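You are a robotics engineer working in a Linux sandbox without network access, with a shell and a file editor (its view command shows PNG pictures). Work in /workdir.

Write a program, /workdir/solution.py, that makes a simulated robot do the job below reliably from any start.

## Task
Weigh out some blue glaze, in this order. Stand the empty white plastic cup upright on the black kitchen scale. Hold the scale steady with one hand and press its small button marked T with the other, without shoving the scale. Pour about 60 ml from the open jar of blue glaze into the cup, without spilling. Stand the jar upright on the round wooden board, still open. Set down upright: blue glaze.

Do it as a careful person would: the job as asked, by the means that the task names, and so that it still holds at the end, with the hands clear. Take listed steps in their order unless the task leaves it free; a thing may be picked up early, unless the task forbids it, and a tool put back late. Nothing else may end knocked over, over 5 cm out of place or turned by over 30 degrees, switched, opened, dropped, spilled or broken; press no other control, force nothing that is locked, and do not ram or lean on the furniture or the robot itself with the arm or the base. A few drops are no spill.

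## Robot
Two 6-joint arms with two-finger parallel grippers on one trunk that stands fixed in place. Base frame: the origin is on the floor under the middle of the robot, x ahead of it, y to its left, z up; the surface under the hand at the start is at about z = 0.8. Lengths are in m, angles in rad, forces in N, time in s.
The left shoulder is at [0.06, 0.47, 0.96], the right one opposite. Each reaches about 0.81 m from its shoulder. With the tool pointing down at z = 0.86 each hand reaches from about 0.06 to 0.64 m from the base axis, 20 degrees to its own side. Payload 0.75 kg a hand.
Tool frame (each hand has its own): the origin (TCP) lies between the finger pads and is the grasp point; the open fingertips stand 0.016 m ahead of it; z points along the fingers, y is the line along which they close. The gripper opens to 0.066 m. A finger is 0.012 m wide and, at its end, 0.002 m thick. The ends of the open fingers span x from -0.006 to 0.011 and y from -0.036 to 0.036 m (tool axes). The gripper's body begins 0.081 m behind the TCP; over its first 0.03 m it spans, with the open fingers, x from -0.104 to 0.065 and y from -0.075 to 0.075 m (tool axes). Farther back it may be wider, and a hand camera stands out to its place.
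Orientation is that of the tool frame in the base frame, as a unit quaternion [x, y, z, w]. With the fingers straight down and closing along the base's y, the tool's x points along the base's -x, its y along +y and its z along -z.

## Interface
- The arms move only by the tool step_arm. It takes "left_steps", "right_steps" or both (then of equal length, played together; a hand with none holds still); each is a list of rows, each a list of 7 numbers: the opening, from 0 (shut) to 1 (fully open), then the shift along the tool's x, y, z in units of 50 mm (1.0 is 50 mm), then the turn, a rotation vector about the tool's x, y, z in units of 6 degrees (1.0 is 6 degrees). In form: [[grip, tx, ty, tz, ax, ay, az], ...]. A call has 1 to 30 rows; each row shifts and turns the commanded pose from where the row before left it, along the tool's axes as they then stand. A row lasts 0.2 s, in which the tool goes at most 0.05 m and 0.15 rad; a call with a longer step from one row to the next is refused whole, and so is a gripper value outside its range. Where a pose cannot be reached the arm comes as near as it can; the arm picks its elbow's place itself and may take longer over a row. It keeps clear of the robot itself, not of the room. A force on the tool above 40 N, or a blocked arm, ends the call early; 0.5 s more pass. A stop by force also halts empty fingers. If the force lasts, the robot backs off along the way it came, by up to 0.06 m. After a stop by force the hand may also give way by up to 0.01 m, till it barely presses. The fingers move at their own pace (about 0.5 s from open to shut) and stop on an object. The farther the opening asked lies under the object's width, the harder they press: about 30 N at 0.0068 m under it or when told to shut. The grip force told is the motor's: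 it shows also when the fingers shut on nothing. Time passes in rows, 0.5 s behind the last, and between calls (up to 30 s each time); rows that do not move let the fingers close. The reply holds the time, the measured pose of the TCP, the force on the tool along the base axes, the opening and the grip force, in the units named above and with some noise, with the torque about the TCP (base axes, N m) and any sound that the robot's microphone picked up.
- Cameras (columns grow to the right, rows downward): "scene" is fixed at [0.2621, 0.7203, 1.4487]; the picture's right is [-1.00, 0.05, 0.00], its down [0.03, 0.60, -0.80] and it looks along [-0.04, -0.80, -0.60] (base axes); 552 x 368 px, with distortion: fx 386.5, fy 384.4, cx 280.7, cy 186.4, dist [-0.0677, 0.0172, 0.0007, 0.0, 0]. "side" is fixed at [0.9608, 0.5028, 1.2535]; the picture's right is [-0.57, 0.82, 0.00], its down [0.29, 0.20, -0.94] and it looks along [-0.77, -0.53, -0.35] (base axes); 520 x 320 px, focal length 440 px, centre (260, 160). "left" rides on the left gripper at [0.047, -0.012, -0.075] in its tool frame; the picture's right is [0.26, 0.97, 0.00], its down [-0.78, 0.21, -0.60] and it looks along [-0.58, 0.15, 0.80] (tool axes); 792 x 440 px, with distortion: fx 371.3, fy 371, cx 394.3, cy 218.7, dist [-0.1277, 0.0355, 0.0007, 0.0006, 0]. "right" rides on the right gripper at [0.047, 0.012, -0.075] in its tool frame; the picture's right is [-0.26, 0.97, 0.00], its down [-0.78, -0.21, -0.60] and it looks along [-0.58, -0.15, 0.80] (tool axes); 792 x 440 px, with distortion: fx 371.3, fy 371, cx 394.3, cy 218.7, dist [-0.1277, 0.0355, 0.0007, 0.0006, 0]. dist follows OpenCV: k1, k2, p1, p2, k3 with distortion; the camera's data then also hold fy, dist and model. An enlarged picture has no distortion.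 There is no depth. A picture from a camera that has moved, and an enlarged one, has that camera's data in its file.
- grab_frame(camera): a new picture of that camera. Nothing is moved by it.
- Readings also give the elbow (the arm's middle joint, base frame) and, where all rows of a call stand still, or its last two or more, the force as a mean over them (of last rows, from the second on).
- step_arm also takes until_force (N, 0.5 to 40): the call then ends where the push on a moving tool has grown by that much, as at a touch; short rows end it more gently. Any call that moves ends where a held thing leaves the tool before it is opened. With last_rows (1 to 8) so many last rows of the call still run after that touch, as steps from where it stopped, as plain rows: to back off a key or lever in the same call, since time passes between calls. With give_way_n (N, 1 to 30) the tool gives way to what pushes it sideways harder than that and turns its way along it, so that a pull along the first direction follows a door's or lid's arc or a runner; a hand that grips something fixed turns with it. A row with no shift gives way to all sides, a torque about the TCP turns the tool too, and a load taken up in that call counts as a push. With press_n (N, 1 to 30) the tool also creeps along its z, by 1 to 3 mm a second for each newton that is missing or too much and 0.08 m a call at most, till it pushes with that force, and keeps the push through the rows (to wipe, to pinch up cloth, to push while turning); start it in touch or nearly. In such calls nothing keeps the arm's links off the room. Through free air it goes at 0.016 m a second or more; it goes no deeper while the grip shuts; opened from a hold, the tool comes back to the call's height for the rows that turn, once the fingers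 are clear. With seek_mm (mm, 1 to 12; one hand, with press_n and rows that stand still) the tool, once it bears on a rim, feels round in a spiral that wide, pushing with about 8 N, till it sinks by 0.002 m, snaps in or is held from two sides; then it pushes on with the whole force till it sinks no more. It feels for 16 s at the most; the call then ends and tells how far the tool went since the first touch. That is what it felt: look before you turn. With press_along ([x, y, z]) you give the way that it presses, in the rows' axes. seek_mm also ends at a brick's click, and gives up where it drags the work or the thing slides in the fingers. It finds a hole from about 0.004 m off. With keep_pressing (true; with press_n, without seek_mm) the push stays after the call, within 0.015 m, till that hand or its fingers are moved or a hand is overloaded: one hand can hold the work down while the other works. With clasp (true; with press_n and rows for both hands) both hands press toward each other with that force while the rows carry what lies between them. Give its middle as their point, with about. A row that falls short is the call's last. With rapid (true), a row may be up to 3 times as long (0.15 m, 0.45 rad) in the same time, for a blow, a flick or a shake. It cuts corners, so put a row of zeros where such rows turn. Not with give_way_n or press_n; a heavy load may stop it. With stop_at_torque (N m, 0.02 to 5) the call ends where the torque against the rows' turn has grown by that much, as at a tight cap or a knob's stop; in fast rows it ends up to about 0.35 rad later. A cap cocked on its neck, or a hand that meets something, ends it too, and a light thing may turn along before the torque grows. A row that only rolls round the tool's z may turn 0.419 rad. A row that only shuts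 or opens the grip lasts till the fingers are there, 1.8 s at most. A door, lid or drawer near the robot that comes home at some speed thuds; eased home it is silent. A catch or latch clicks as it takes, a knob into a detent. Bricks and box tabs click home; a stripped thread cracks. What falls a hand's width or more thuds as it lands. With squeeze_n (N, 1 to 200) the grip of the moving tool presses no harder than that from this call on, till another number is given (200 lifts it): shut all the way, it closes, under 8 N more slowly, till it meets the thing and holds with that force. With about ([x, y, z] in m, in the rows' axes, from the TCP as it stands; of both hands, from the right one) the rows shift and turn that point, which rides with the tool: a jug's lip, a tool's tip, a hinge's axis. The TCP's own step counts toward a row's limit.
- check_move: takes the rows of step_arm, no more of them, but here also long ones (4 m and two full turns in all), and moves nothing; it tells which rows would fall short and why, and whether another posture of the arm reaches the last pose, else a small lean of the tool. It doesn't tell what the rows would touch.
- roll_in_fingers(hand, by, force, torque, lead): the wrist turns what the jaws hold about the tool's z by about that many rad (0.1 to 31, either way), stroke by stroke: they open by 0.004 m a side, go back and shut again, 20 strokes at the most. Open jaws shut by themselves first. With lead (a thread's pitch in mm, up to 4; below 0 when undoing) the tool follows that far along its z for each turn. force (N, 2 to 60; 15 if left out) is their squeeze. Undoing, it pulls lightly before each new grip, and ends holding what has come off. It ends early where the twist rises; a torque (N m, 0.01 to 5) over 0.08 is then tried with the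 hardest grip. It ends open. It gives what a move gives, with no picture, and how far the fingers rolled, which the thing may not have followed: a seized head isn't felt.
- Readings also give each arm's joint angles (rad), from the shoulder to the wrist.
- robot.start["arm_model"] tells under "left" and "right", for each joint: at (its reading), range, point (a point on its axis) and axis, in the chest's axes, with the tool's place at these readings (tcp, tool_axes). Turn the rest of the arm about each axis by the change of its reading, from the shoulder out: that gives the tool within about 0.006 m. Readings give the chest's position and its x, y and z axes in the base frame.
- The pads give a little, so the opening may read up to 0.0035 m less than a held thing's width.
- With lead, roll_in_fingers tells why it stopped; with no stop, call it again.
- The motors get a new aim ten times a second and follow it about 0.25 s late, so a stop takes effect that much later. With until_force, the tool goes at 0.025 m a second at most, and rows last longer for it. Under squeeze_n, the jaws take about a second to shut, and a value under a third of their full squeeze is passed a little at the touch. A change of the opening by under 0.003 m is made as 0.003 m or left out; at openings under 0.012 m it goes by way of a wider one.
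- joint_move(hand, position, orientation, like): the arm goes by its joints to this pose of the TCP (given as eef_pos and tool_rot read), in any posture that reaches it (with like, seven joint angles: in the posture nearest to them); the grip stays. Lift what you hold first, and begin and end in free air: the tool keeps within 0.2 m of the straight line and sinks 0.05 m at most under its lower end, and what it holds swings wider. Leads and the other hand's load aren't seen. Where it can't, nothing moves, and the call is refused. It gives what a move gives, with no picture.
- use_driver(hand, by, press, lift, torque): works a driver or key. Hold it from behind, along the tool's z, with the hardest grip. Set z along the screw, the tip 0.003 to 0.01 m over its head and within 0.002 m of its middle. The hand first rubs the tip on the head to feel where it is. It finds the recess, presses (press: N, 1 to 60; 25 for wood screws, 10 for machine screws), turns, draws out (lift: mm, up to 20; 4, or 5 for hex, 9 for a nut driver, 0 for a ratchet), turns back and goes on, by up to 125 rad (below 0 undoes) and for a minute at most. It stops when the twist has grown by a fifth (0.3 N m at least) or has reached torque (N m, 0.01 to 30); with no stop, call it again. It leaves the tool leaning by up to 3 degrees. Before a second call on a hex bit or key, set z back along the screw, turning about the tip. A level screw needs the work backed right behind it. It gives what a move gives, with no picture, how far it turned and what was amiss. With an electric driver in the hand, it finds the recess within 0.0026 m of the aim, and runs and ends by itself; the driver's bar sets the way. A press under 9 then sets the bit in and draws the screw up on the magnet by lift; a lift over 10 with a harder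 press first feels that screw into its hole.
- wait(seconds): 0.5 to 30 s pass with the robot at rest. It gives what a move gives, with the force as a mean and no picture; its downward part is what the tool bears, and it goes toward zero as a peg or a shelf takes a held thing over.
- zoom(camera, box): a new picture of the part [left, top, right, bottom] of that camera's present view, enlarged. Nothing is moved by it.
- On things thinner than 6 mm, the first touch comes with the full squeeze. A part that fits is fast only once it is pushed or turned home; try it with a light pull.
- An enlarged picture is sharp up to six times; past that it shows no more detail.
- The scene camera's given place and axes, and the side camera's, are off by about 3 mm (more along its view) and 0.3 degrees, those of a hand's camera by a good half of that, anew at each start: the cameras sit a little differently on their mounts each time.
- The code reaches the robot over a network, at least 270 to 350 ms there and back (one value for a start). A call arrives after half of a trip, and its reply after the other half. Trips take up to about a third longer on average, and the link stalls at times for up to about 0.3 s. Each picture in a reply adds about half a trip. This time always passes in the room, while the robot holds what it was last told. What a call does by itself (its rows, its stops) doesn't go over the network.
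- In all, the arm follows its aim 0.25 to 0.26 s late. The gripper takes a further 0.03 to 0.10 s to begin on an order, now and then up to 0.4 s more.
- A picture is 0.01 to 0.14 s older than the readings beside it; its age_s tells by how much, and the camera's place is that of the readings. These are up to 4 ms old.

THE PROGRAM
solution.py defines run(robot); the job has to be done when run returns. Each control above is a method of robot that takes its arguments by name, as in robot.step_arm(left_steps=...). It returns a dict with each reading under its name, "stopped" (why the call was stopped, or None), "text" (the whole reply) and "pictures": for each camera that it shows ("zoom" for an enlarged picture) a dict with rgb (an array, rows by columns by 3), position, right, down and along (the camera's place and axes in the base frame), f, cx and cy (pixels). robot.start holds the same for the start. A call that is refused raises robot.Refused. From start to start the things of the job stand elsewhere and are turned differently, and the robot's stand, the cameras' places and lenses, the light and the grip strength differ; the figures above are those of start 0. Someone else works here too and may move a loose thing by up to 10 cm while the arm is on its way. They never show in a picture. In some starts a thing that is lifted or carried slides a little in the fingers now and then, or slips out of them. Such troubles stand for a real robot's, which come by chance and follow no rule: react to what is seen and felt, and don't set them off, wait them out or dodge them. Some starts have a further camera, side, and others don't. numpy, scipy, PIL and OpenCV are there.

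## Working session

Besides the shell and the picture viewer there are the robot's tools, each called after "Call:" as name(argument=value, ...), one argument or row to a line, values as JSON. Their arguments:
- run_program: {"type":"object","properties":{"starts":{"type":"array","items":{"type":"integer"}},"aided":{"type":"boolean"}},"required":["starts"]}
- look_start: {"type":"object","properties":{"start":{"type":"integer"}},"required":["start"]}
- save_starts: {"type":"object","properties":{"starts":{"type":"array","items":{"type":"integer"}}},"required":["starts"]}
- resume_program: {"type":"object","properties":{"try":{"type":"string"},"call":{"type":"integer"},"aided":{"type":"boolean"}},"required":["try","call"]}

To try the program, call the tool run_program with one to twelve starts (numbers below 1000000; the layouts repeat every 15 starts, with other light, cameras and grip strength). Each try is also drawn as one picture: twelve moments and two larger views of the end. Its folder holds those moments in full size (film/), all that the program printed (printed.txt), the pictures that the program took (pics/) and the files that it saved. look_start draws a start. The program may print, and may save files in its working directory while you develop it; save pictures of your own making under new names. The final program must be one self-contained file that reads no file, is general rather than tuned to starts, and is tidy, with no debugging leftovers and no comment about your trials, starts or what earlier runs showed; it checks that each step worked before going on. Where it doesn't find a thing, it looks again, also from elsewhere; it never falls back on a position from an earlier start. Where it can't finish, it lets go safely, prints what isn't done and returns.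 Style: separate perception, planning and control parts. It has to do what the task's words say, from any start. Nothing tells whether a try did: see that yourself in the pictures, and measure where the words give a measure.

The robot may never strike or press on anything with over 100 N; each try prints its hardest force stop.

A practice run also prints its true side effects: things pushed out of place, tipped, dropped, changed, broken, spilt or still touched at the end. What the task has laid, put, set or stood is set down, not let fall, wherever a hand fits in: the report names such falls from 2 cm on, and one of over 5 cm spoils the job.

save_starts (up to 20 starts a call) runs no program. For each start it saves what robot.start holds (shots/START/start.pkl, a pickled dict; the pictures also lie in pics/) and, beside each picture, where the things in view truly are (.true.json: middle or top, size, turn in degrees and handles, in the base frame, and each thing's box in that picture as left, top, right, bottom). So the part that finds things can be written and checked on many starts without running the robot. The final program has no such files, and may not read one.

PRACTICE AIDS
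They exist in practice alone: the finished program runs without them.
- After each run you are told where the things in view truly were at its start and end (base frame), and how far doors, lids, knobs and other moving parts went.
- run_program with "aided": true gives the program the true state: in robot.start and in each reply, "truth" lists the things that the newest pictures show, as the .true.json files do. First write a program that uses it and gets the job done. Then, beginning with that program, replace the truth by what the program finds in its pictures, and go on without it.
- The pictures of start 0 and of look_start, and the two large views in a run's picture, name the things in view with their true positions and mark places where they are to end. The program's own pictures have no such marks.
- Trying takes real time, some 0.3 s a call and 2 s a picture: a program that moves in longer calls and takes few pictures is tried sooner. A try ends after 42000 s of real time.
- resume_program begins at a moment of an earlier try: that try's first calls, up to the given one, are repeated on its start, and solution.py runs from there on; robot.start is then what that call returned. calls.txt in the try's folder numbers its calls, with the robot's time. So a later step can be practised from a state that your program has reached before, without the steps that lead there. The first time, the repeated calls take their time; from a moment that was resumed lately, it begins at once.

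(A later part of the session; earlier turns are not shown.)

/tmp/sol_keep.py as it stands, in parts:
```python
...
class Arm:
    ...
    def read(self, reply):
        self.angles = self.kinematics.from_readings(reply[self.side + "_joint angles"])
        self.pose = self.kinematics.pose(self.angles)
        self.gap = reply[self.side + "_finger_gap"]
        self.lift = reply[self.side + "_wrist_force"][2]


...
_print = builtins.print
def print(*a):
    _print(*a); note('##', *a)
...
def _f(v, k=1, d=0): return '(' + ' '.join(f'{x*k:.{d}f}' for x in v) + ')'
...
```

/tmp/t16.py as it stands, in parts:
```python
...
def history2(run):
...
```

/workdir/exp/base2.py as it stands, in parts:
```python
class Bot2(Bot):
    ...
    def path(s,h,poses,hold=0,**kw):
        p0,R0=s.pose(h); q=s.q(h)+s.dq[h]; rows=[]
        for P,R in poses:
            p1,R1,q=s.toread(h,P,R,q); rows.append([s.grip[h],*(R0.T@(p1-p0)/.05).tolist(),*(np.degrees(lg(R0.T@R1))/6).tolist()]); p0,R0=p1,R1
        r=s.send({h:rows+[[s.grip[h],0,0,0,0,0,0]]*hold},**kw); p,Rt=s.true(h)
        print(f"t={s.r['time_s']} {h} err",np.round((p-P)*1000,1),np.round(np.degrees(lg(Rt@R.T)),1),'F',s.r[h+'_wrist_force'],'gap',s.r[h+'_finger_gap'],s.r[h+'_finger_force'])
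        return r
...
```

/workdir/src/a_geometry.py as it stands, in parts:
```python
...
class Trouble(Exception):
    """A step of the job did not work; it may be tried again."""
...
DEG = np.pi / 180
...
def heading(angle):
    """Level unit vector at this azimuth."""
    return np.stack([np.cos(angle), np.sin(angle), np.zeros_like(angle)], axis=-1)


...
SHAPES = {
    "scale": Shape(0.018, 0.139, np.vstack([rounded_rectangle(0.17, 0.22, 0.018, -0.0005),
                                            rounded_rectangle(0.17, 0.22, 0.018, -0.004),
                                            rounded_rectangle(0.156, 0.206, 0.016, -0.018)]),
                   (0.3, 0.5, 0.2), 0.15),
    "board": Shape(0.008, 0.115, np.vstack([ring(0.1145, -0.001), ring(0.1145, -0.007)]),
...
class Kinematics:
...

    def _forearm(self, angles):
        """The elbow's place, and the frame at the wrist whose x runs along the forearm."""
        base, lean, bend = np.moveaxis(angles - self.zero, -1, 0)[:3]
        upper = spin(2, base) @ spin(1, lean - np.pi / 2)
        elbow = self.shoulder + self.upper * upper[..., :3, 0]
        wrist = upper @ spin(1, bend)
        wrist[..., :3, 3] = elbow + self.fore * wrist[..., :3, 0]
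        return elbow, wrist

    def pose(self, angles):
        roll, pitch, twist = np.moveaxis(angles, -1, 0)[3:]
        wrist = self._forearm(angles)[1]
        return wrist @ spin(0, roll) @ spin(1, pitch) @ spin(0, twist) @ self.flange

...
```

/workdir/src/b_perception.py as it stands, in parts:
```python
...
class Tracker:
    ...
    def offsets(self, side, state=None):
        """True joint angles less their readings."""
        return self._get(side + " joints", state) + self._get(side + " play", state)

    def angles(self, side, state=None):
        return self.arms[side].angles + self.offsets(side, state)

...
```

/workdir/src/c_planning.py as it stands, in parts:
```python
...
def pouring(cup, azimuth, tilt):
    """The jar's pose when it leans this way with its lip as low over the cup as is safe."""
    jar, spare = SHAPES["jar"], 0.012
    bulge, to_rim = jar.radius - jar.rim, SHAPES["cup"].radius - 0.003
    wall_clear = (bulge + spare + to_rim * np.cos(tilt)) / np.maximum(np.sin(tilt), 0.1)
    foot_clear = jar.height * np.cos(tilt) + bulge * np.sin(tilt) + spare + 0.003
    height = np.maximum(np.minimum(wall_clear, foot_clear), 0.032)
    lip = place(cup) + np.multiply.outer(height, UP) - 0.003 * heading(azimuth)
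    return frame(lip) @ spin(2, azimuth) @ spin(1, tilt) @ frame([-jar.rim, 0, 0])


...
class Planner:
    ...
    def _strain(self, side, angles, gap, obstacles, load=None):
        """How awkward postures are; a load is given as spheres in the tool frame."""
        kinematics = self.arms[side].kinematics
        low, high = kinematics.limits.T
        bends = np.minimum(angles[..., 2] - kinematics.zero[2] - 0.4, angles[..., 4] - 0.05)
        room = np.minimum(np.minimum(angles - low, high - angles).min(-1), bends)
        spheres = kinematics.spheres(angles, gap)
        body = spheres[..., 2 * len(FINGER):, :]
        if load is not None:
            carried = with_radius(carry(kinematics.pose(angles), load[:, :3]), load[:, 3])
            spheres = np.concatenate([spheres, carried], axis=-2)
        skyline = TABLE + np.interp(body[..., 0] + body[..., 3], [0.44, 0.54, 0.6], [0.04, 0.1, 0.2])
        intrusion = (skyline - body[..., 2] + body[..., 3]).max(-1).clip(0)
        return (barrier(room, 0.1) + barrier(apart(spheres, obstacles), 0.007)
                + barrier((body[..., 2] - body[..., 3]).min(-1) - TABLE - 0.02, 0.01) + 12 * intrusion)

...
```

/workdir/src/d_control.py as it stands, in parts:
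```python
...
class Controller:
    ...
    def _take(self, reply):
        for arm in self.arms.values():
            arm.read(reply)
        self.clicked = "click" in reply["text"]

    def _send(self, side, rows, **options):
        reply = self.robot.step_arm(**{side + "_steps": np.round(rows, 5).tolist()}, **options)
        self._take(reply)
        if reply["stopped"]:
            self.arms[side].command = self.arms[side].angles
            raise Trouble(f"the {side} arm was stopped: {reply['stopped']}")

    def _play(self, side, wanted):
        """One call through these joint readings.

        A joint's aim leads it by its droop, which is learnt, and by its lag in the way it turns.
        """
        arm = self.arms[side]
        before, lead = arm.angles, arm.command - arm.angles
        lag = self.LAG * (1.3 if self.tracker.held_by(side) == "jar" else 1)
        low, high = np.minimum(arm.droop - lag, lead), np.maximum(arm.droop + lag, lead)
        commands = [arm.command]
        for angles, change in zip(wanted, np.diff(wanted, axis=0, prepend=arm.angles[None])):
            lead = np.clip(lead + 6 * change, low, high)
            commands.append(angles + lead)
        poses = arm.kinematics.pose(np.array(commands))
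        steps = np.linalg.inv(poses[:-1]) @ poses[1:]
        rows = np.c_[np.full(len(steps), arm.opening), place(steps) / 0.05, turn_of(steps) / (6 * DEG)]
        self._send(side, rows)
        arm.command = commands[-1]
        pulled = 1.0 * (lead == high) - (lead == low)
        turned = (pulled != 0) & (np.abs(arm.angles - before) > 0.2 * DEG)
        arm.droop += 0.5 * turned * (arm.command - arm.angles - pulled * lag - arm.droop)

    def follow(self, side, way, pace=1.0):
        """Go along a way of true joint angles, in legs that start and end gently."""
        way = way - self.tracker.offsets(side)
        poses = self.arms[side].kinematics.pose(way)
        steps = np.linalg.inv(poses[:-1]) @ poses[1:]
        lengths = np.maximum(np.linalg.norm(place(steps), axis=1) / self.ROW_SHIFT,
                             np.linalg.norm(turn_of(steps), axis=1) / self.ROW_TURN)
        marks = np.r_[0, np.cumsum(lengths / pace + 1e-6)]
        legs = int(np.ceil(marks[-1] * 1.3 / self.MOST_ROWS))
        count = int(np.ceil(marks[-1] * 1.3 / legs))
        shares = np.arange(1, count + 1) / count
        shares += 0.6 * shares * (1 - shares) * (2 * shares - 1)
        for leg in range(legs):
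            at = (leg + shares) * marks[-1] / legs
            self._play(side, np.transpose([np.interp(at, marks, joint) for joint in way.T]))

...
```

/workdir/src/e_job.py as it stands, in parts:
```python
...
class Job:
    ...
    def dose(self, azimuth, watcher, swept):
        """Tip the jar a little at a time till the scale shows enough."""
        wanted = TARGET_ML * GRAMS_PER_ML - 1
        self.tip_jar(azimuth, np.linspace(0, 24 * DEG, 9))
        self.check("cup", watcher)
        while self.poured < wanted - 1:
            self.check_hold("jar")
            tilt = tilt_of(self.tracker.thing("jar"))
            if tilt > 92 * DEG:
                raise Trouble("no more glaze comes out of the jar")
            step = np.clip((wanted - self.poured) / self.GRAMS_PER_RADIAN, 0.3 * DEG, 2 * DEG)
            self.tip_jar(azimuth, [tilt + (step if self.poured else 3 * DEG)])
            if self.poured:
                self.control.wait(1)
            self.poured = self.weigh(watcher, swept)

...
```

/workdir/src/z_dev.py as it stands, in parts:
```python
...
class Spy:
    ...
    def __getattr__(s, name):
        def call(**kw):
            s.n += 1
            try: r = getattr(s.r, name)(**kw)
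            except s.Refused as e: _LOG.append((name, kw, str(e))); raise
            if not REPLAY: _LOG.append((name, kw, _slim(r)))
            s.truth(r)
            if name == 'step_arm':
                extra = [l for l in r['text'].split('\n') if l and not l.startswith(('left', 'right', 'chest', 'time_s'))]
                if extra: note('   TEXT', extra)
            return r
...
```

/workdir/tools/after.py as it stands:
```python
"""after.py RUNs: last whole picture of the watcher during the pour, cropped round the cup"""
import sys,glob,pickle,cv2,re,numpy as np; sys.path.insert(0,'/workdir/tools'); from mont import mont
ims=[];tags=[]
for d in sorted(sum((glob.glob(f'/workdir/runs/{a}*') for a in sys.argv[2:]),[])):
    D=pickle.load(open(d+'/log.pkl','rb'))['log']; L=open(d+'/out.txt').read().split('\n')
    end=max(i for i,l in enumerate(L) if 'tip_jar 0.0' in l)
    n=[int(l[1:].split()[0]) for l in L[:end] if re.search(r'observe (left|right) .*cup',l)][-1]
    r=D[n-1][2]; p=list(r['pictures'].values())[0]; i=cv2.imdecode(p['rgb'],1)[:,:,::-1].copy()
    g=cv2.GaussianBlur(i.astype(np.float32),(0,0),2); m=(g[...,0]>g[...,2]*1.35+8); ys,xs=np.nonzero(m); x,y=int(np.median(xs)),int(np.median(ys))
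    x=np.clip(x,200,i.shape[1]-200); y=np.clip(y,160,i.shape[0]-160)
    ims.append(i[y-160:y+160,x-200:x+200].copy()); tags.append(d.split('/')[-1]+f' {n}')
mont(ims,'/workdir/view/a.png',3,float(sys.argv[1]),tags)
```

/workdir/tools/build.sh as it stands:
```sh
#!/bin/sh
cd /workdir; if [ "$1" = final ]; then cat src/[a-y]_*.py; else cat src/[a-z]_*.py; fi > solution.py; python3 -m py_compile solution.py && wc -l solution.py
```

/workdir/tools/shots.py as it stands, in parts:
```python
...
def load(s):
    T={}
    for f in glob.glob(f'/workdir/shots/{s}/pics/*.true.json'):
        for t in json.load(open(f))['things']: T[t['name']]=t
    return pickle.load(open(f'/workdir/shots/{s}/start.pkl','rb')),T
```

View /workdir/view/a.png

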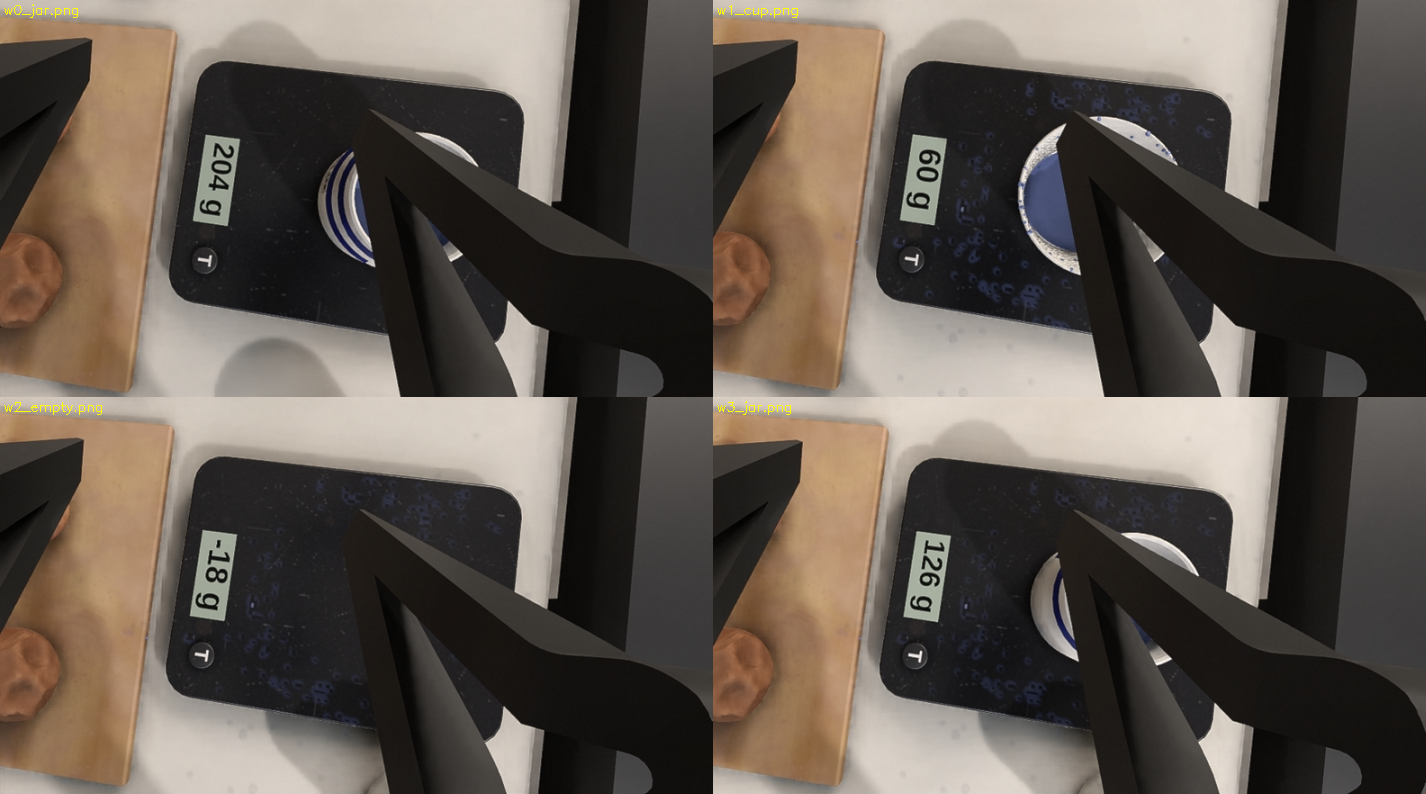

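```bash
cd /workdir; cat > /tmp/t18.py <<'E'
exec(open('/tmp/t16.py').read().split("\nif __name__=='__main__':\n  H")[0])
for x in history2('020_start4'):
    if 300<x['n']<335 and x['h']=='right': _print(x['n'],_f(x['q'],1/DEG),'lead',_f(x['Q'][-1]-x['q'],1/DEG,1))
E
python3 /tmp/t18.py
```

```text
301 (61 27 85 0 64 -52) lead (-0.0 0.5 0.0 0.3 -0.2 -0.1)
302 (61 25 82 1 69 -52) lead (-0.0 -1.5 -1.1 0.1 0.4 0.1)
304 (72 64 14 -2 96 -43) lead (-0.0 1.2 -2.3 0.2 0.4 0.4)
305 (72 63 21 -2 90 -43) lead (-0.2 2.5 -5.5 0.5 2.6 0.4)
306 (72 61 26 -1 89 -43) lead (-0.1 -0.9 -1.8 0.3 0.7 0.4)
307 (72 54 39 -2 83 -42) lead (0.2 -2.2 0.3 0.1 -0.5 0.3)
308 (72 56 36 -2 81 -41) lead (0.0 1.1 -1.3 0.3 -0.2 0.0)
309 (72 59 31 -2 82 -41) lead (-0.1 1.0 0.8 0.3 -0.7 0.3)
310 (72 59 32 -2 81 -41) lead (-0.1 0.8 -0.9 0.3 0.5 0.3)
311 (72 59 32 -2 80 -41) lead (-0.1 0.6 -0.9 0.3 0.6 0.3)
312 (72 43 52 -2 77 -43) lead (0.0 -1.8 -0.2 0.4 0.1 0.1)
314 (72 32 63 -2 77 -43) lead (0.0 -1.7 0.0 0.5 -0.1 -0.0)
316 (72 28 65 -2 77 -44) lead (0.0 -1.8 0.3 0.6 -0.1 -0.1)
317 (49 21 29 1 126 -21) lead (-19.1 -11.0 -10.8 2.7 24.9 21.5)
324 (32 -12 102 5 91 3) lead (-21.0 -27.2 0.6 1.5 30.0 19.9)
326 (32 -12 102 5 91 3) lead (-21.0 -27.1 0.4 1.4 30.0 19.6)
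327 (33 24 87 -10 90 33) lead (-30.1 -38.3 33.4 2.2 11.7 5.7)
329 (26 10 127 -10 44 26) lead (-32.6 -54.0 30.5 2.1 32.4 0.0)
330 (27 -10 114 -4 94 20) lead (-0.4 -1.5 -0.3 0.2 0.2 -0.5)
```

```bash
cd /workdir; python3 - <<'E'
import pickle
D=pickle.load(open('/workdir/runs/020_start4/log.pkl','rb'))['log']
for n in (304,317): print(D[n-1][2]['text'][:900], [k for k in D[n-1][2]])
E
```

```text
time_s: 526.3
left_eef_pos: [0.2354, 0.3592, 1.0821]
left_tool_rot: [0.3, 0.954, -0.017, 0.0]
left_wrist_force: [4.0, -2.2, 1.0]
left_ft_torque: [-0.11, 0.01, 0.0]
left_finger_gap: 0.0657
left_finger_force: 0.1
left_joint angles: [0.532, -0.503, 0.0, 1.974, 0.033, 1.665, -0.075]
left_elbow: [-0.0201, 0.517, 1.2521]
right_eef_pos: [0.251, 0.1066, 0.8948]
right_tool_rot: [0.842, -0.538, 0.004, -0.045]
right_wrist_force: [-1.1, -8.3, 1.4]
right_ft_torque: [-0.31, 0.18, 0.04]
right_finger_gap: 0.0039
right_finger_force: 11.2
right_joint angles: [1.262, 1.124, 0.0, 0.253, -0.031, 1.681, -0.749]
right_elbow: [0.1502, -0.188, 1.0359]
right joints allow a turn about the tool's z of: [3.665, -2.269]
chest position: [-0.0001, 0.0, 0.9599]
chest axes: [[1.0, 0.0, 0.0], [0.0, 1.0, 0.0], [0.0, 0.0, 1.0]] ['stopped', 'text', 'time_s', 'left_eef_pos', 'left_tool_rot', 'left_wrist_force', 'left_ft_torque', 'left_finger_gap', 'left_finger_force', 'left_joint angles', 'left_elbow', 'right_eef_pos', 'right_tool_rot', 'right_wrist_force', 'right_ft_torque', 'right_finger_gap', 'right_finger_force', 'right_joint angles', 'right_elbow', "right joints allow a turn about the tool's z of", 'chest position', 'chest axes', 'truth', 'pictures']
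time_s: 546.4
left_eef_pos: [0.2348, 0.3595, 1.0825]
left_tool_rot: [0.3, 0.954, -0.017, 0.001]
left_wrist_force: [1.6, -1.4, -0.1]
left_ft_torque: [-0.05, -0.01, 0.0]
left_finger_gap: 0.0657
left_finger_force: 0.0
left_joint angles: [0.531, -0.506, 0.0, 1.974, 0.033, 1.665, -0.077]
left_elbow: [-0.0199, 0.517, 1.251]
right_eef_pos: [0.3262, -0.1595, 1.2083]
right_tool_rot: [-0.577, 0.816, 0.015, 0.028]
right_wrist_force: [-0.2, 0.6, -8.3]
right_ft_torque: [0.21, -0.27, -0.03]
right_finger_gap: 0.0228
right_finger_force: 0.2
right_joint angles: [0.855, 0.372, 0.0, 0.513, 0.021, 2.196, -0.365]
right_elbow: [0.168, -0.346, 1.2181]
right hand out of reach, approached as far as the arm can: row 12 (row 12: joint 5 at its end (1 is at the shoulder); short by 0.011 m and 0.035 rad)
right joints allow a turn about the tool's z of: [3.316, -2.618]
chest position: [-0.0001, 0.0, 0.9599]
chest axe ['stopped', 'text', 'time_s', 'left_eef_pos', 'left_tool_rot', 'left_wrist_force', 'left_ft_torque', 'left_finger_gap', 'left_finger_force', 'left_joint angles', 'left_elbow', 'right_eef_pos', 'right_tool_rot', 'right_wrist_force', 'right_ft_torque', 'right_finger_gap', 'right_finger_force', 'right_joint angles', 'right_elbow', 'right hand out of reach, approached as far as the arm can', "right joints allow a turn about the tool's z of", 'chest position', 'chest axes', 'truth', 'pictures']
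```

```bash
cd /workdir; python3 - <<'E'
import sys; sys.path.insert(0,'tools'); from ed import sub
sub('d_control.py',
('''        self._take(reply)
        if reply["stopped"]:
            self.arms[side].command = self.arms[side].angles
            raise Trouble(f"the {side} arm was stopped: {reply['stopped']}")
''','''        self._take(reply)
        if reply["stopped"] or "out of reach" in reply["text"]:
            self.arms[side].command = self.arms[side].angles
            raise Trouble(f"the {side} arm fell short ({reply['stopped'] or 'out of reach'})")
'''),
('''        arm.droop += 0.5 * turned * (arm.command - arm.angles - pulled * lag - arm.droop)
''','''        droop = np.clip(arm.command - arm.angles - pulled * lag, -2 * DEG, 2 * DEG)
        arm.droop += 0.5 * turned * (droop - arm.droop)
'''),
('''        way = way - self.tracker.offsets(side)
        poses = self.arms[side].kinematics.pose(way)
''','''        kinematics, way = self.arms[side].kinematics, way - self.tracker.offsets(side)
        if kinematics.bend(way[-1]) < 0.25:
            raise Trouble(f"the {side} arm does not reach that far")
        poses = kinematics.pose(way)
'''))
sub('a_geometry.py',('''    def _forearm(self, angles):''','''    def bend(self, angles):
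        """How far the elbow is from being stretched."""
        return angles[..., 2] - self.zero[2]

    def _forearm(self, angles):'''))
sub('c_planning.py',("angles[..., 2] - kinematics.zero[2] - 0.4","kinematics.bend(angles) - 0.4"),
('''    """The jar's pose when it leans this way with its lip as low over the cup as is safe."""
    jar, spare = SHAPES["jar"], 0.012
    bulge, to_rim = jar.radius - jar.rim, SHAPES["cup"].radius - 0.003
''','''    """The jar's pose when it leans this way with its lip as low over the cup as is safe.

    The lip is held past the cup's middle, as a thin stream clings to the jar's neck.
    """
    jar, spare, ahead = SHAPES["jar"], 0.009, 0.006
    bulge, to_rim = jar.radius - jar.rim, SHAPES["cup"].radius + ahead
'''),
("+ spare + 0.003","+ 0.015"),("- 0.003 * heading(azimuth)","+ ahead * heading(azimuth)"))
sub('e_job.py',("0.3 * DEG, 2 * DEG)","0.3 * DEG, 3.5 * DEG)"))
sub('z_dev.py',("if l and not l.startswith(('left', 'right', 'chest', 'time_s'))","if l and not l.startswith(('left_', 'right_', 'chest', 'time_s', 'left joints', 'right joints', 'stops so'))"))
E
tools/build.sh
```

```text
1657 solution.py
```

Call:
run_program(
  starts=[6,7,8,9,10],
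  aided=true,
)

```text
start 6: the program ran to its end; ended at 446 s after 247 calls; force stops 0; side effects: none; picture: runs/021_start6/film.png
truly, at the start (base frame, m): mixing cup middle [0.325, 0.232, 0.838], turned -90.0 degrees; scale pan top [0.352, 0.015, 0.818], turned -91.0 degrees; scale middle [0.334, 0.015, 0.809], turned -91.0 degrees; scale tare button middle [0.247, -0.039, 0.819], slid to -0.0 (shut 0.0, open 0.002); blue glaze jar middle [0.253, -0.143, 0.841], turned 33.0 degrees; wooden bat middle [0.326, -0.389, 0.804], turned 2.0 degrees; large ball of soft clay middle [0.55, 0.06, 0.834]; small ball of soft clay middle [0.56, -0.055, 0.831]; wooden rib middle [0.53, 0.223, 0.803], turned -20.0 degrees; clay board middle [0.555, 0.0, 0.806], turned -88.0 degrees; rolling pin middle [0.485, -0.34, 0.828], turned -90.0 degrees
truly, at the end (base frame, m): mixing cup middle [0.354, 0.014, 0.856], turned -75.0 degrees; scale pan top [0.352, 0.015, 0.818], turned -91.0 degrees; scale middle [0.334, 0.015, 0.809], turned -91.0 degrees; scale tare button middle [0.247, -0.039, 0.819], slid to -0.0 (shut 0.0, open 0.002); blue glaze jar middle [0.324, -0.385, 0.849], turned 74.0 degrees; wooden bat middle [0.326, -0.389, 0.804], turned 2.0 degrees; blue glaze jar lid middle [0.3, -0.56, 0.807], turned -90.0 degrees; rolling pin middle [0.485, -0.34, 0.828], turned -90.0 degrees; drill direction selector middle [0.568, 0.405, 0.932], slid to 0.004 (shut -0.004, open 0.004); cordless drill middle [0.558, 0.399, 0.893], turned 10.0 degrees; drill trigger middle [0.587, 0.404, 0.915], slid to -0.0 (shut 0.0, open 0.008); drill clutch ring middle [0.613, 0.409, 0.958], turned to 320.4 degrees (shut 0.0, open 320.0); water bowl middle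 [0.32, 0.68, 0.831], turned -90.0 degrees; wooden rib middle [0.53, 0.223, 0.803], turned -20.0 degrees; drill chuck with its bit middle [0.65, 0.415, 0.958], turned to 0.0 degrees (shut 0.0, open 90.0); cut-out clay disc middle [0.58, -0.33, 0.809], turned -90.0 degrees
truly, parts that move: scale tare button slides from 0 (shut) to 2 (open) mm: -0 at the start, -0 to 1.2 on the way, -0 at the end; drill direction selector slides from -4 (shut) to 4 (open) mm: 4 at the start, 4 to 4 on the way, 4 at the end; drill trigger slides from 0 (shut) to 8 (open) mm: -0 at the start, -0 to -0 on the way, -0 at the end; drill clutch ring turns from 0 (shut) to 320 (open) degrees: 320.4 at the start, 320.4 to 320.4 on the way, 320.4 at the end; drill chuck with its bit turns from 0 (shut) to 90 (open) degrees: 0 at the start, 0 to 0 on the way, 0 at the end; wheel speed dial turns from 0 (shut) to 240 (open) degrees: 0 at the start, 0 to 0 on the way, 0 at the end
Done: the scale shows 61 g of glaze.

start 7: the program ran to its end; ended at 358 s after 199 calls; force stops 0; side effects: none; picture: runs/021_start7/film.png
truly, at the start (base frame, m): mixing cup middle [0.279, 0.168, 0.838], turned -167.0 degrees; scale pan top [0.333, 0.004, 0.818], turned -98.0 degrees; scale middle [0.315, 0.006, 0.809], turned -98.0 degrees; scale tare button middle [0.223, -0.037, 0.819], slid to -0.0 (shut 0.0, open 0.002); blue glaze jar middle [0.389, -0.171, 0.841], turned -25.0 degrees; wooden bat middle [0.323, -0.376, 0.804], turned 90.0 degrees; large ball of soft clay middle [0.55, 0.06, 0.834]; rolling pin middle [0.485, -0.34, 0.828], turned -90.0 degrees; wooden rib middle [0.53, 0.222, 0.803], turned -20.0 degrees; clay board middle [0.555, 0.0, 0.806], turned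 -88.0 degrees; small ball of soft clay middle [0.56, -0.055, 0.831]
truly, at the end (base frame, m): mixing cup middle [0.333, 0.003, 0.856], turned 155.0 degrees; scale pan top [0.333, 0.004, 0.818], turned -97.0 degrees; scale middle [0.315, 0.006, 0.809], turned -97.0 degrees; scale tare button middle [0.223, -0.037, 0.819], slid to -0.0 (shut 0.0, open 0.002); blue glaze jar middle [0.324, -0.373, 0.849], turned 28.0 degrees; wooden bat middle [0.323, -0.376, 0.804], turned 90.0 degrees; blue glaze jar lid middle [0.3, -0.56, 0.807], turned -90.0 degrees; rolling pin middle [0.485, -0.34, 0.828], turned -90.0 degrees; cordless drill middle [0.558, 0.399, 0.893], turned 10.0 degrees; drill trigger middle [0.587, 0.404, 0.915], slid to -0.0 (shut 0.0, open 0.008); drill clutch ring middle [0.613, 0.408, 0.958], turned to 320.4 degrees (shut 0.0, open 320.0); wheel speed dial middle [0.47, 0.622, 0.854], turned to 0.0 degrees (shut 0.0, open 240.0); water bowl middle [0.32, 0.68, 0.831], turned -90.0 degrees; wooden rib middle [0.53, 0.222, 0.803], turned -20.0 degrees; drill chuck with its bit middle [0.65, 0.415, 0.958], turned to 0.0 degrees (shut 0.0, open 90.0); cut-out clay disc middle [0.58, -0.33, 0.809], turned -90.0 degrees
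truly, parts that move: scale tare button slides from 0 (shut) to 2 (open) mm: -0 at the start, -0 to 1.4 on the way, -0 at the end; drill trigger slides from 0 (shut) to 8 (open) mm: -0 at the start, -0 to -0 on the way, -0 at the end; drill clutch ring turns from 0 (shut) to 320 (open) degrees: 320.4 at the start, 320.4 to 320.4 on the way, 320.4 at the end; drill chuck with its bit turns from 0 (shut) to 90 (open) degrees: 0 at the start, 0 to 0 on the way, 0 at the end; wheel speed dial turns from 0 (shut) to 240 (open) degrees: 0 at the start, 0 to 0 on the way, 0 at the end; drill direction selector slides from -4 (shut) to 4 (open) mm: 4 at the start, 4 to 4 on the way, 4 at the end
Done: the scale shows 61 g of glaze.

start 8: the program ran to its end; ended at 468 s after 272 calls; force stops 0; side effects: none; picture: runs/021_start8/film.png
truly, at the start (base frame, m): mixing cup middle [0.326, 0.206, 0.838], turned -89.0 degrees; scale pan top [0.287, -0.025, 0.818], turned 177.0 degrees; scale middle [0.288, -0.007, 0.809], turned 177.0 degrees; scale tare button middle [0.237, 0.081, 0.819], slid to -0.0 (shut 0.0, open 0.002); blue glaze jar middle [0.388, -0.212, 0.841], turned -30.0 degrees; wooden bat middle [0.325, -0.41, 0.804], turned -90.0 degrees; small ball of soft clay middle [0.56, -0.105, 0.831]; wooden rib middle [0.53, 0.172, 0.803], turned -20.0 degrees; large ball of soft clay middle [0.55, 0.01, 0.834]; clay board middle [0.555, -0.05, 0.806], turned -88.0 degrees; drill direction selector middle [0.568, 0.354, 0.932], slid to 0.004 (shut -0.004, open 0.004); rolling pin middle [0.485, -0.39, 0.828], turned -90.0 degrees; cordless drill middle [0.558, 0.349, 0.893], turned 10.0 degrees; drill clutch ring middle [0.613, 0.358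, 0.958], turned to 320.4 degrees (shut 0.0, open 320.0)
truly, at the end (base frame, m): mixing cup middle [0.289, -0.026, 0.856], turned -76.0 degrees; scale pan top [0.287, -0.025, 0.818], turned 177.0 degrees; scale middle [0.288, -0.007, 0.809], turned 177.0 degrees; scale tare button middle [0.237, 0.081, 0.819], slid to -0.0 (shut 0.0, open 0.002); blue glaze jar middle [0.328, -0.406, 0.849], turned -84.0 degrees; wooden bat middle [0.325, -0.41, 0.804], turned -90.0 degrees; rolling pin middle [0.485, -0.39, 0.828], turned -90.0 degrees; blue glaze jar lid middle [0.3, -0.61, 0.807], turned -90.0 degrees; cordless drill middle [0.558, 0.349, 0.893], turned 10.0 degrees; cut-out clay disc middle [0.58, -0.38, 0.809], turned -90.0 degrees; wooden rib middle [0.53, 0.172, 0.803], turned -20.0 degrees; scrap dish middle [0.6, -0.38, 0.818], turned -90.0 degrees; cut-out clay disc middle [0.6, -0.36, 0.809], turned -90.0 degrees; cut-out clay disc middle [0.6, -0.4, 0.809], turned -90.0 degrees
truly, parts that move: scale tare button slides from 0 (shut) to 2 (open) mm: -0 at the start, -0 to 0.9 on the way, -0 at the end; drill direction selector slides from -4 (shut) to 4 (open) mm: 4 at the start, 4 to 4 on the way, 4 at the end; drill clutch ring turns from 0 (shut) to 320 (open) degrees: 320.4 at the start, 320.4 to 320.4 on the way, 320.4 at the end; drill chuck with its bit turns from 0 (shut) to 90 (open) degrees: 0 at the start, 0 to 0 on the way, 0 at the end; drill trigger slides from 0 (shut) to 8 (open) mm: -0 at the start, -0 to -0 on the way, -0 at the end; wheel speed dial turns from 0 (shut) to 240 (open) degrees: 0 at the start, 0 to 0 on the way, 0 at the end
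Done: the scale shows 61 g of glaze.

start 9: the program ran to its end; ended at 501 s after 268 calls; force stops 0; side effects: none; picture: runs/021_start9/film.png
truly, at the start (base frame, m): mixing cup middle [0.305, 0.233, 0.838], turned -141.0 degrees; scale pan top [0.358, 0.05, 0.818], turned -90.0 degrees; scale middle [0.34, 0.05, 0.809], turned -90.0 degrees; scale tare button middle [0.254, -0.005, 0.819], slid to -0.0 (shut 0.0, open 0.002); blue glaze jar middle [0.241, -0.123, 0.841], turned 116.0 degrees; wooden bat middle [0.325, -0.31, 0.804], turned -90.0 degrees; rolling pin middle [0.485, -0.29, 0.828], turned -90.0 degrees; large ball of soft clay middle [0.55, 0.11, 0.834]; small ball of soft clay middle [0.56, -0.005, 0.831]; clay board middle [0.555, 0.05, 0.806], turned -88.0 degrees; wooden rib middle [0.53, 0.273, 0.803], turned -20.0 degrees; cut-out clay disc middle [0.58, -0.28, 0.809], turned -90.0 degrees
truly, at the end (base frame, m): mixing cup middle [0.359, 0.051, 0.856], turned -128.0 degrees; scale pan top [0.358, 0.05, 0.818], turned -90.0 degrees; scale middle [0.34, 0.05, 0.809], turned -90.0 degrees; scale tare button middle [0.254, -0.005, 0.819], slid to -0.0 (shut 0.0, open 0.002); blue glaze jar middle [0.326, -0.31, 0.849], turned 48.0 degrees; wooden bat middle [0.325, -0.31, 0.804], turned -90.0 degrees; blue glaze jar lid middle [0.3, -0.51, 0.807], turned -90.0 degrees; rolling pin middle [0.485, -0.29, 0.828], turned -90.0 degrees; cordless drill middle [0.558, 0.449, 0.893], turned 10.0 degrees; drill trigger middle [0.587, 0.454, 0.915], slid to -0.0 (shut 0.0, open 0.008); drill clutch ring middle [0.613, 0.459, 0.958], turned to 320.4 degrees (shut 0.0, open 320.0); wooden rib middle [0.53, 0.273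, 0.803], turned -20.0 degrees; bisque test tile middle [0.47, -0.57, 0.804], turned -90.0 degrees; drill chuck with its bit middle [0.65, 0.465, 0.958], turned to 0.0 degrees (shut 0.0, open 90.0); cut-out clay disc middle [0.58, -0.28, 0.809], turned -90.0 degrees; stirring stick middle [0.25, -0.71, 0.802], turned -92.0 degrees
truly, parts that move: scale tare button slides from 0 (shut) to 2 (open) mm: -0 at the start, -0 to 1.4 on the way, -0 at the end; drill trigger slides from 0 (shut) to 8 (open) mm: -0 at the start, -0 to -0 on the way, -0 at the end; drill clutch ring turns from 0 (shut) to 320 (open) degrees: 320.4 at the start, 320.4 to 320.4 on the way, 320.4 at the end; drill chuck with its bit turns from 0 (shut) to 90 (open) degrees: 0 at the start, 0 to 0 on the way, 0 at the end; drill direction selector slides from -4 (shut) to 4 (open) mm: 4 at the start, 4 to 4 on the way, 4 at the end
Setback: the scale is no longer where it was.
Done: the scale shows 58 g of glaze.

start 10: the program ran to its end; ended at 371 s after 207 calls; force stops 0; side effects: none; picture: runs/021_start10/film.png
truly, at the start (base frame, m): mixing cup middle [0.342, 0.152, 0.838], turned 54.0 degrees; scale pan top [0.332, -0.063, 0.818], turned -169.0 degrees; scale middle [0.329, -0.045, 0.809], turned -169.0 degrees; scale tare button middle [0.259, 0.03, 0.819], slid to -0.0 (shut 0.0, open 0.002); blue glaze jar middle [0.294, -0.239, 0.841], turned 85.0 degrees; wooden bat middle [0.336, -0.421, 0.804], turned 179.0 degrees; rolling pin middle [0.535, -0.39, 0.828], turned -90.0 degrees; small ball of soft clay middle [0.61, -0.105, 0.831]; large ball of soft clay middle [0.6, 0.01, 0.834]; clay board middle [0.605, -0.05, 0.806], turned -88.0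 degrees; cut-out clay disc middle [0.63, -0.38, 0.809], turned -90.0 degrees; wooden rib middle [0.58, 0.173, 0.803], turned -20.0 degrees; cut-out clay disc middle [0.65, -0.36, 0.809], turned -90.0 degrees; scrap dish middle [0.65, -0.38, 0.818], turned -90.0 degrees; cut-out clay disc middle [0.65, -0.4, 0.809], turned -90.0 degrees; cut-out clay disc middle [0.67, -0.38, 0.809], turned -90.0 degrees
truly, at the end (base frame, m): mixing cup middle [0.333, -0.065, 0.856], turned -16.0 degrees; scale pan top [0.332, -0.063, 0.818], turned -170.0 degrees; scale middle [0.329, -0.045, 0.809], turned -170.0 degrees; scale tare button middle [0.259, 0.03, 0.819], slid to -0.0 (shut 0.0, open 0.002); blue glaze jar middle [0.337, -0.421, 0.849], turned 43.0 degrees; wooden bat middle [0.336, -0.421, 0.804], turned 179.0 degrees; blue glaze jar lid middle [0.35, -0.61, 0.807], turned -90.0 degrees; rolling pin middle [0.535, -0.39, 0.828], turned -90.0 degrees
truly, parts that move: scale tare button slides from 0 (shut) to 2 (open) mm: -0 at the start, -0 to 1.6 on the way, -0 at the end; drill direction selector slides from -4 (shut) to 4 (open) mm: 4 at the start, 4 to 4 on the way, 4 at the end; wheel speed dial turns from 0 (shut) to 240 (open) degrees: 0 at the start, 0 to 0 on the way, 0 at the end; drill trigger slides from 0 (shut) to 8 (open) mm: -0 at the start, -0 to -0 on the way, -0 at the end; drill clutch ring turns from 0 (shut) to 320 (open) degrees: 320.4 at the start, 320.4 to 320.4 on the way, 320.4 at the end
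Done: the scale shows 62 g of glaze.
```

```bash
cd /workdir; python3 tools/summ.py 021; python3 tools/after.py 1.4 021; grep -B14 -A6 "^## Setback" runs/021_start9/out.txt | cut -c1-150; for s in 6 8; do grep "====" runs/021_start$s/out.txt | cut -c1-40; done
```

```text
021_start10 54.3:6 57.8:29 61.4:48 63.0:56 63.6:62 0.2:62 | lip 7.0 tilterr 1.0
     left True off (2.0 -1.4 5.7) -0.6 3.9 8.4
     left True off (-0.3 -1.0 0.8) 5.1 5.5 5.1 7.2 10.9 11.5 14.8
     right True off (-0.1 0.2 -1.2) 3.6 6.4 6.1 6.5 c 7.9
     right True off (0.3 0.7 -2.1) 6.4 6.2 7.2 6.3 8.6 18.0
021_start6 53.7:4 57.2:28 60.9:46 63.0:57 63.3:61 0.6:61 | lip 7.0 tilterr 1.0
     left True off (1.6 -0.2 0.6) -3.9 5.7 5.5 6.6 12.5
     left True off (0.6 -0.0 -2.3) 5.9 6.3 5.9 6.8 5.4 8.6 15.8
     right True off (0.9 1.4 -1.5) 5.2 5.5 6.4 5.6 7.2 c 8.5
     right True off (-0.1 2.5 1.2) -4.1 6.7 6.5 5.4 9.7 15.9
021_start7 53.3:3 56.6:25 60.3:44 62.9:57 63.1:61 0.0:61 | lip 8.0 tilterr 3.0
     left True off (-0.3 -0.8 0.6) -8.8 5.5 9.4 11.6
     left True off (-0.2 -1.2 2.2) -2.8 7.0 7.2 11.5 14.6
     right True off (0.1 -0.6 -3.7) 5.5 5.4 5.8 6.2 6.6 c 8.5
     right True off (-0.3 2.6 -0.5) -7.3 6.3 5.6 5.7 6.7 9.6 16.1
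021_start8 52.2:2 55.6:22 59.1:39 62.4:56 63.2:62 0.2:61 | lip 6.0 tilterr 6.0
     left True off (1.6 -0.6 -0.3) -8.2 3.7 6.5 4.8 7.1 11.8
     left True off (-0.1 1.1 1.2) 6.2 5.2 5.5 8.9 10.9 14.2
     right True off (-0.2 0.3 -2.5) 4.6 5.7 4.8 5.4 5.8 c 7.6
     right True off (1.0 3.5 -0.7) -9.0 5.4 5.7 6.2 9.2 12.4
021_start9 53.9:6 57.6:30 61.1:47 62.9:58 1.0:58 | lip 6.0 tilterr 1.0
     left True off (2.3 -1.6 6.3) 6.0 6.8 10.3 12.4
     left True off (1.7 -1.5 -0.5) 6.5 6.0 6.4 6.6 7.9 12.4 15.7
     right True off (0.7 -0.2 -3.5) 5.7 6.0 5.3 5.2 5.7 c 7.1
     right True off (0.2 1.3 -2.1) -5.3 3.9 5.5 5.5 5.2 8.1
     ## Setback: the scale is no longer where it was.
[79 t=197.5] observe left cup 0.85(-5 -1 -0)
[81 t=201.4] reach left (314 269 873) lean 6 err (0.1 0.8 -1.2) F 1.6 other 1.1 gap 0.0299
[82 t=201.4] observe left cup 0.66(-4 -0 -0)
[83 t=205.3] grip left 0 -> 0.0025
[84 t=206.9] grip left 0 -> 0.0023
[85 t=208.9] reach left (315 270 902) lean 6 err (0.1 0.7 -4.2) F -10.9 other 0.7 gap 0.0023
[86 t=208.9] observe sceneZ cup 0.71(-4 -3 2) tilt 1/1
[87 t=208.9] observe sceneZ scale 0.48(-2 -1 -0)
[88 t=215.9] move left (359 87 918) lean 6 err (-1 0 -0) q (-54 26 81 4 67 -51)
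[89 t=215.9] observe sceneZ cup 0.90(-2 -3 2) tilt 1/1
[90 t=215.9] observe sceneZ scale! 0.36(-2 -1 -0)
[91 t=215.9] observe sideZ scale! -0.06(-2 -1 -0)
[92 t=215.9] observe sceneZ scale! 0.36(-2 -1 -0)
[93 t=215.9] observe sideZ scale! -0.06(-2 -1 -0)
## Setback: the scale is no longer where it was.
[94 t=220.9] reach left (358 87 930) lean 5 err (-0.0 1.3 -7.9) F -9.2 other 0.3 gap 0.0023
[95 t=220.9] observe sceneZ scale! 0.37(-2 -1 -0)
[96 t=220.9] observe sideZ scale! -0.06(-2 -1 -0)
[97 t=220.9] observe sceneZ scale! 0.37(-2 -1 -0)
[98 t=220.9] observe sideZ scale! -0.06(-2 -1 -0)
[99 t=220.9] guesses scene scale (360 39 818) (344 47 818) (344 47 818) (360 39 818) (312 71 818) (312 71 818) (240 95 818) cpu 1.6
[68 t=175.2] survey =========== (0.4 0.2
[111 t=235.2] place_cup =========== (0.3
[146 t=302.1] tare =========== (0.3 0.6 
[223 t=405.9] pour =========== (0.0 0.2 
[247 t=446.3] place_jar =========== (-0.
[84 t=184.5] survey =========== (0.7 -0.
[126 t=238.9] place_cup =========== (0.5
[171 t=317.6] tare =========== (0.6 -0.6
[251 t=427.6] pour =========== (0.6 -0.6
[272 t=467.6] place_jar =========== (0.4
```

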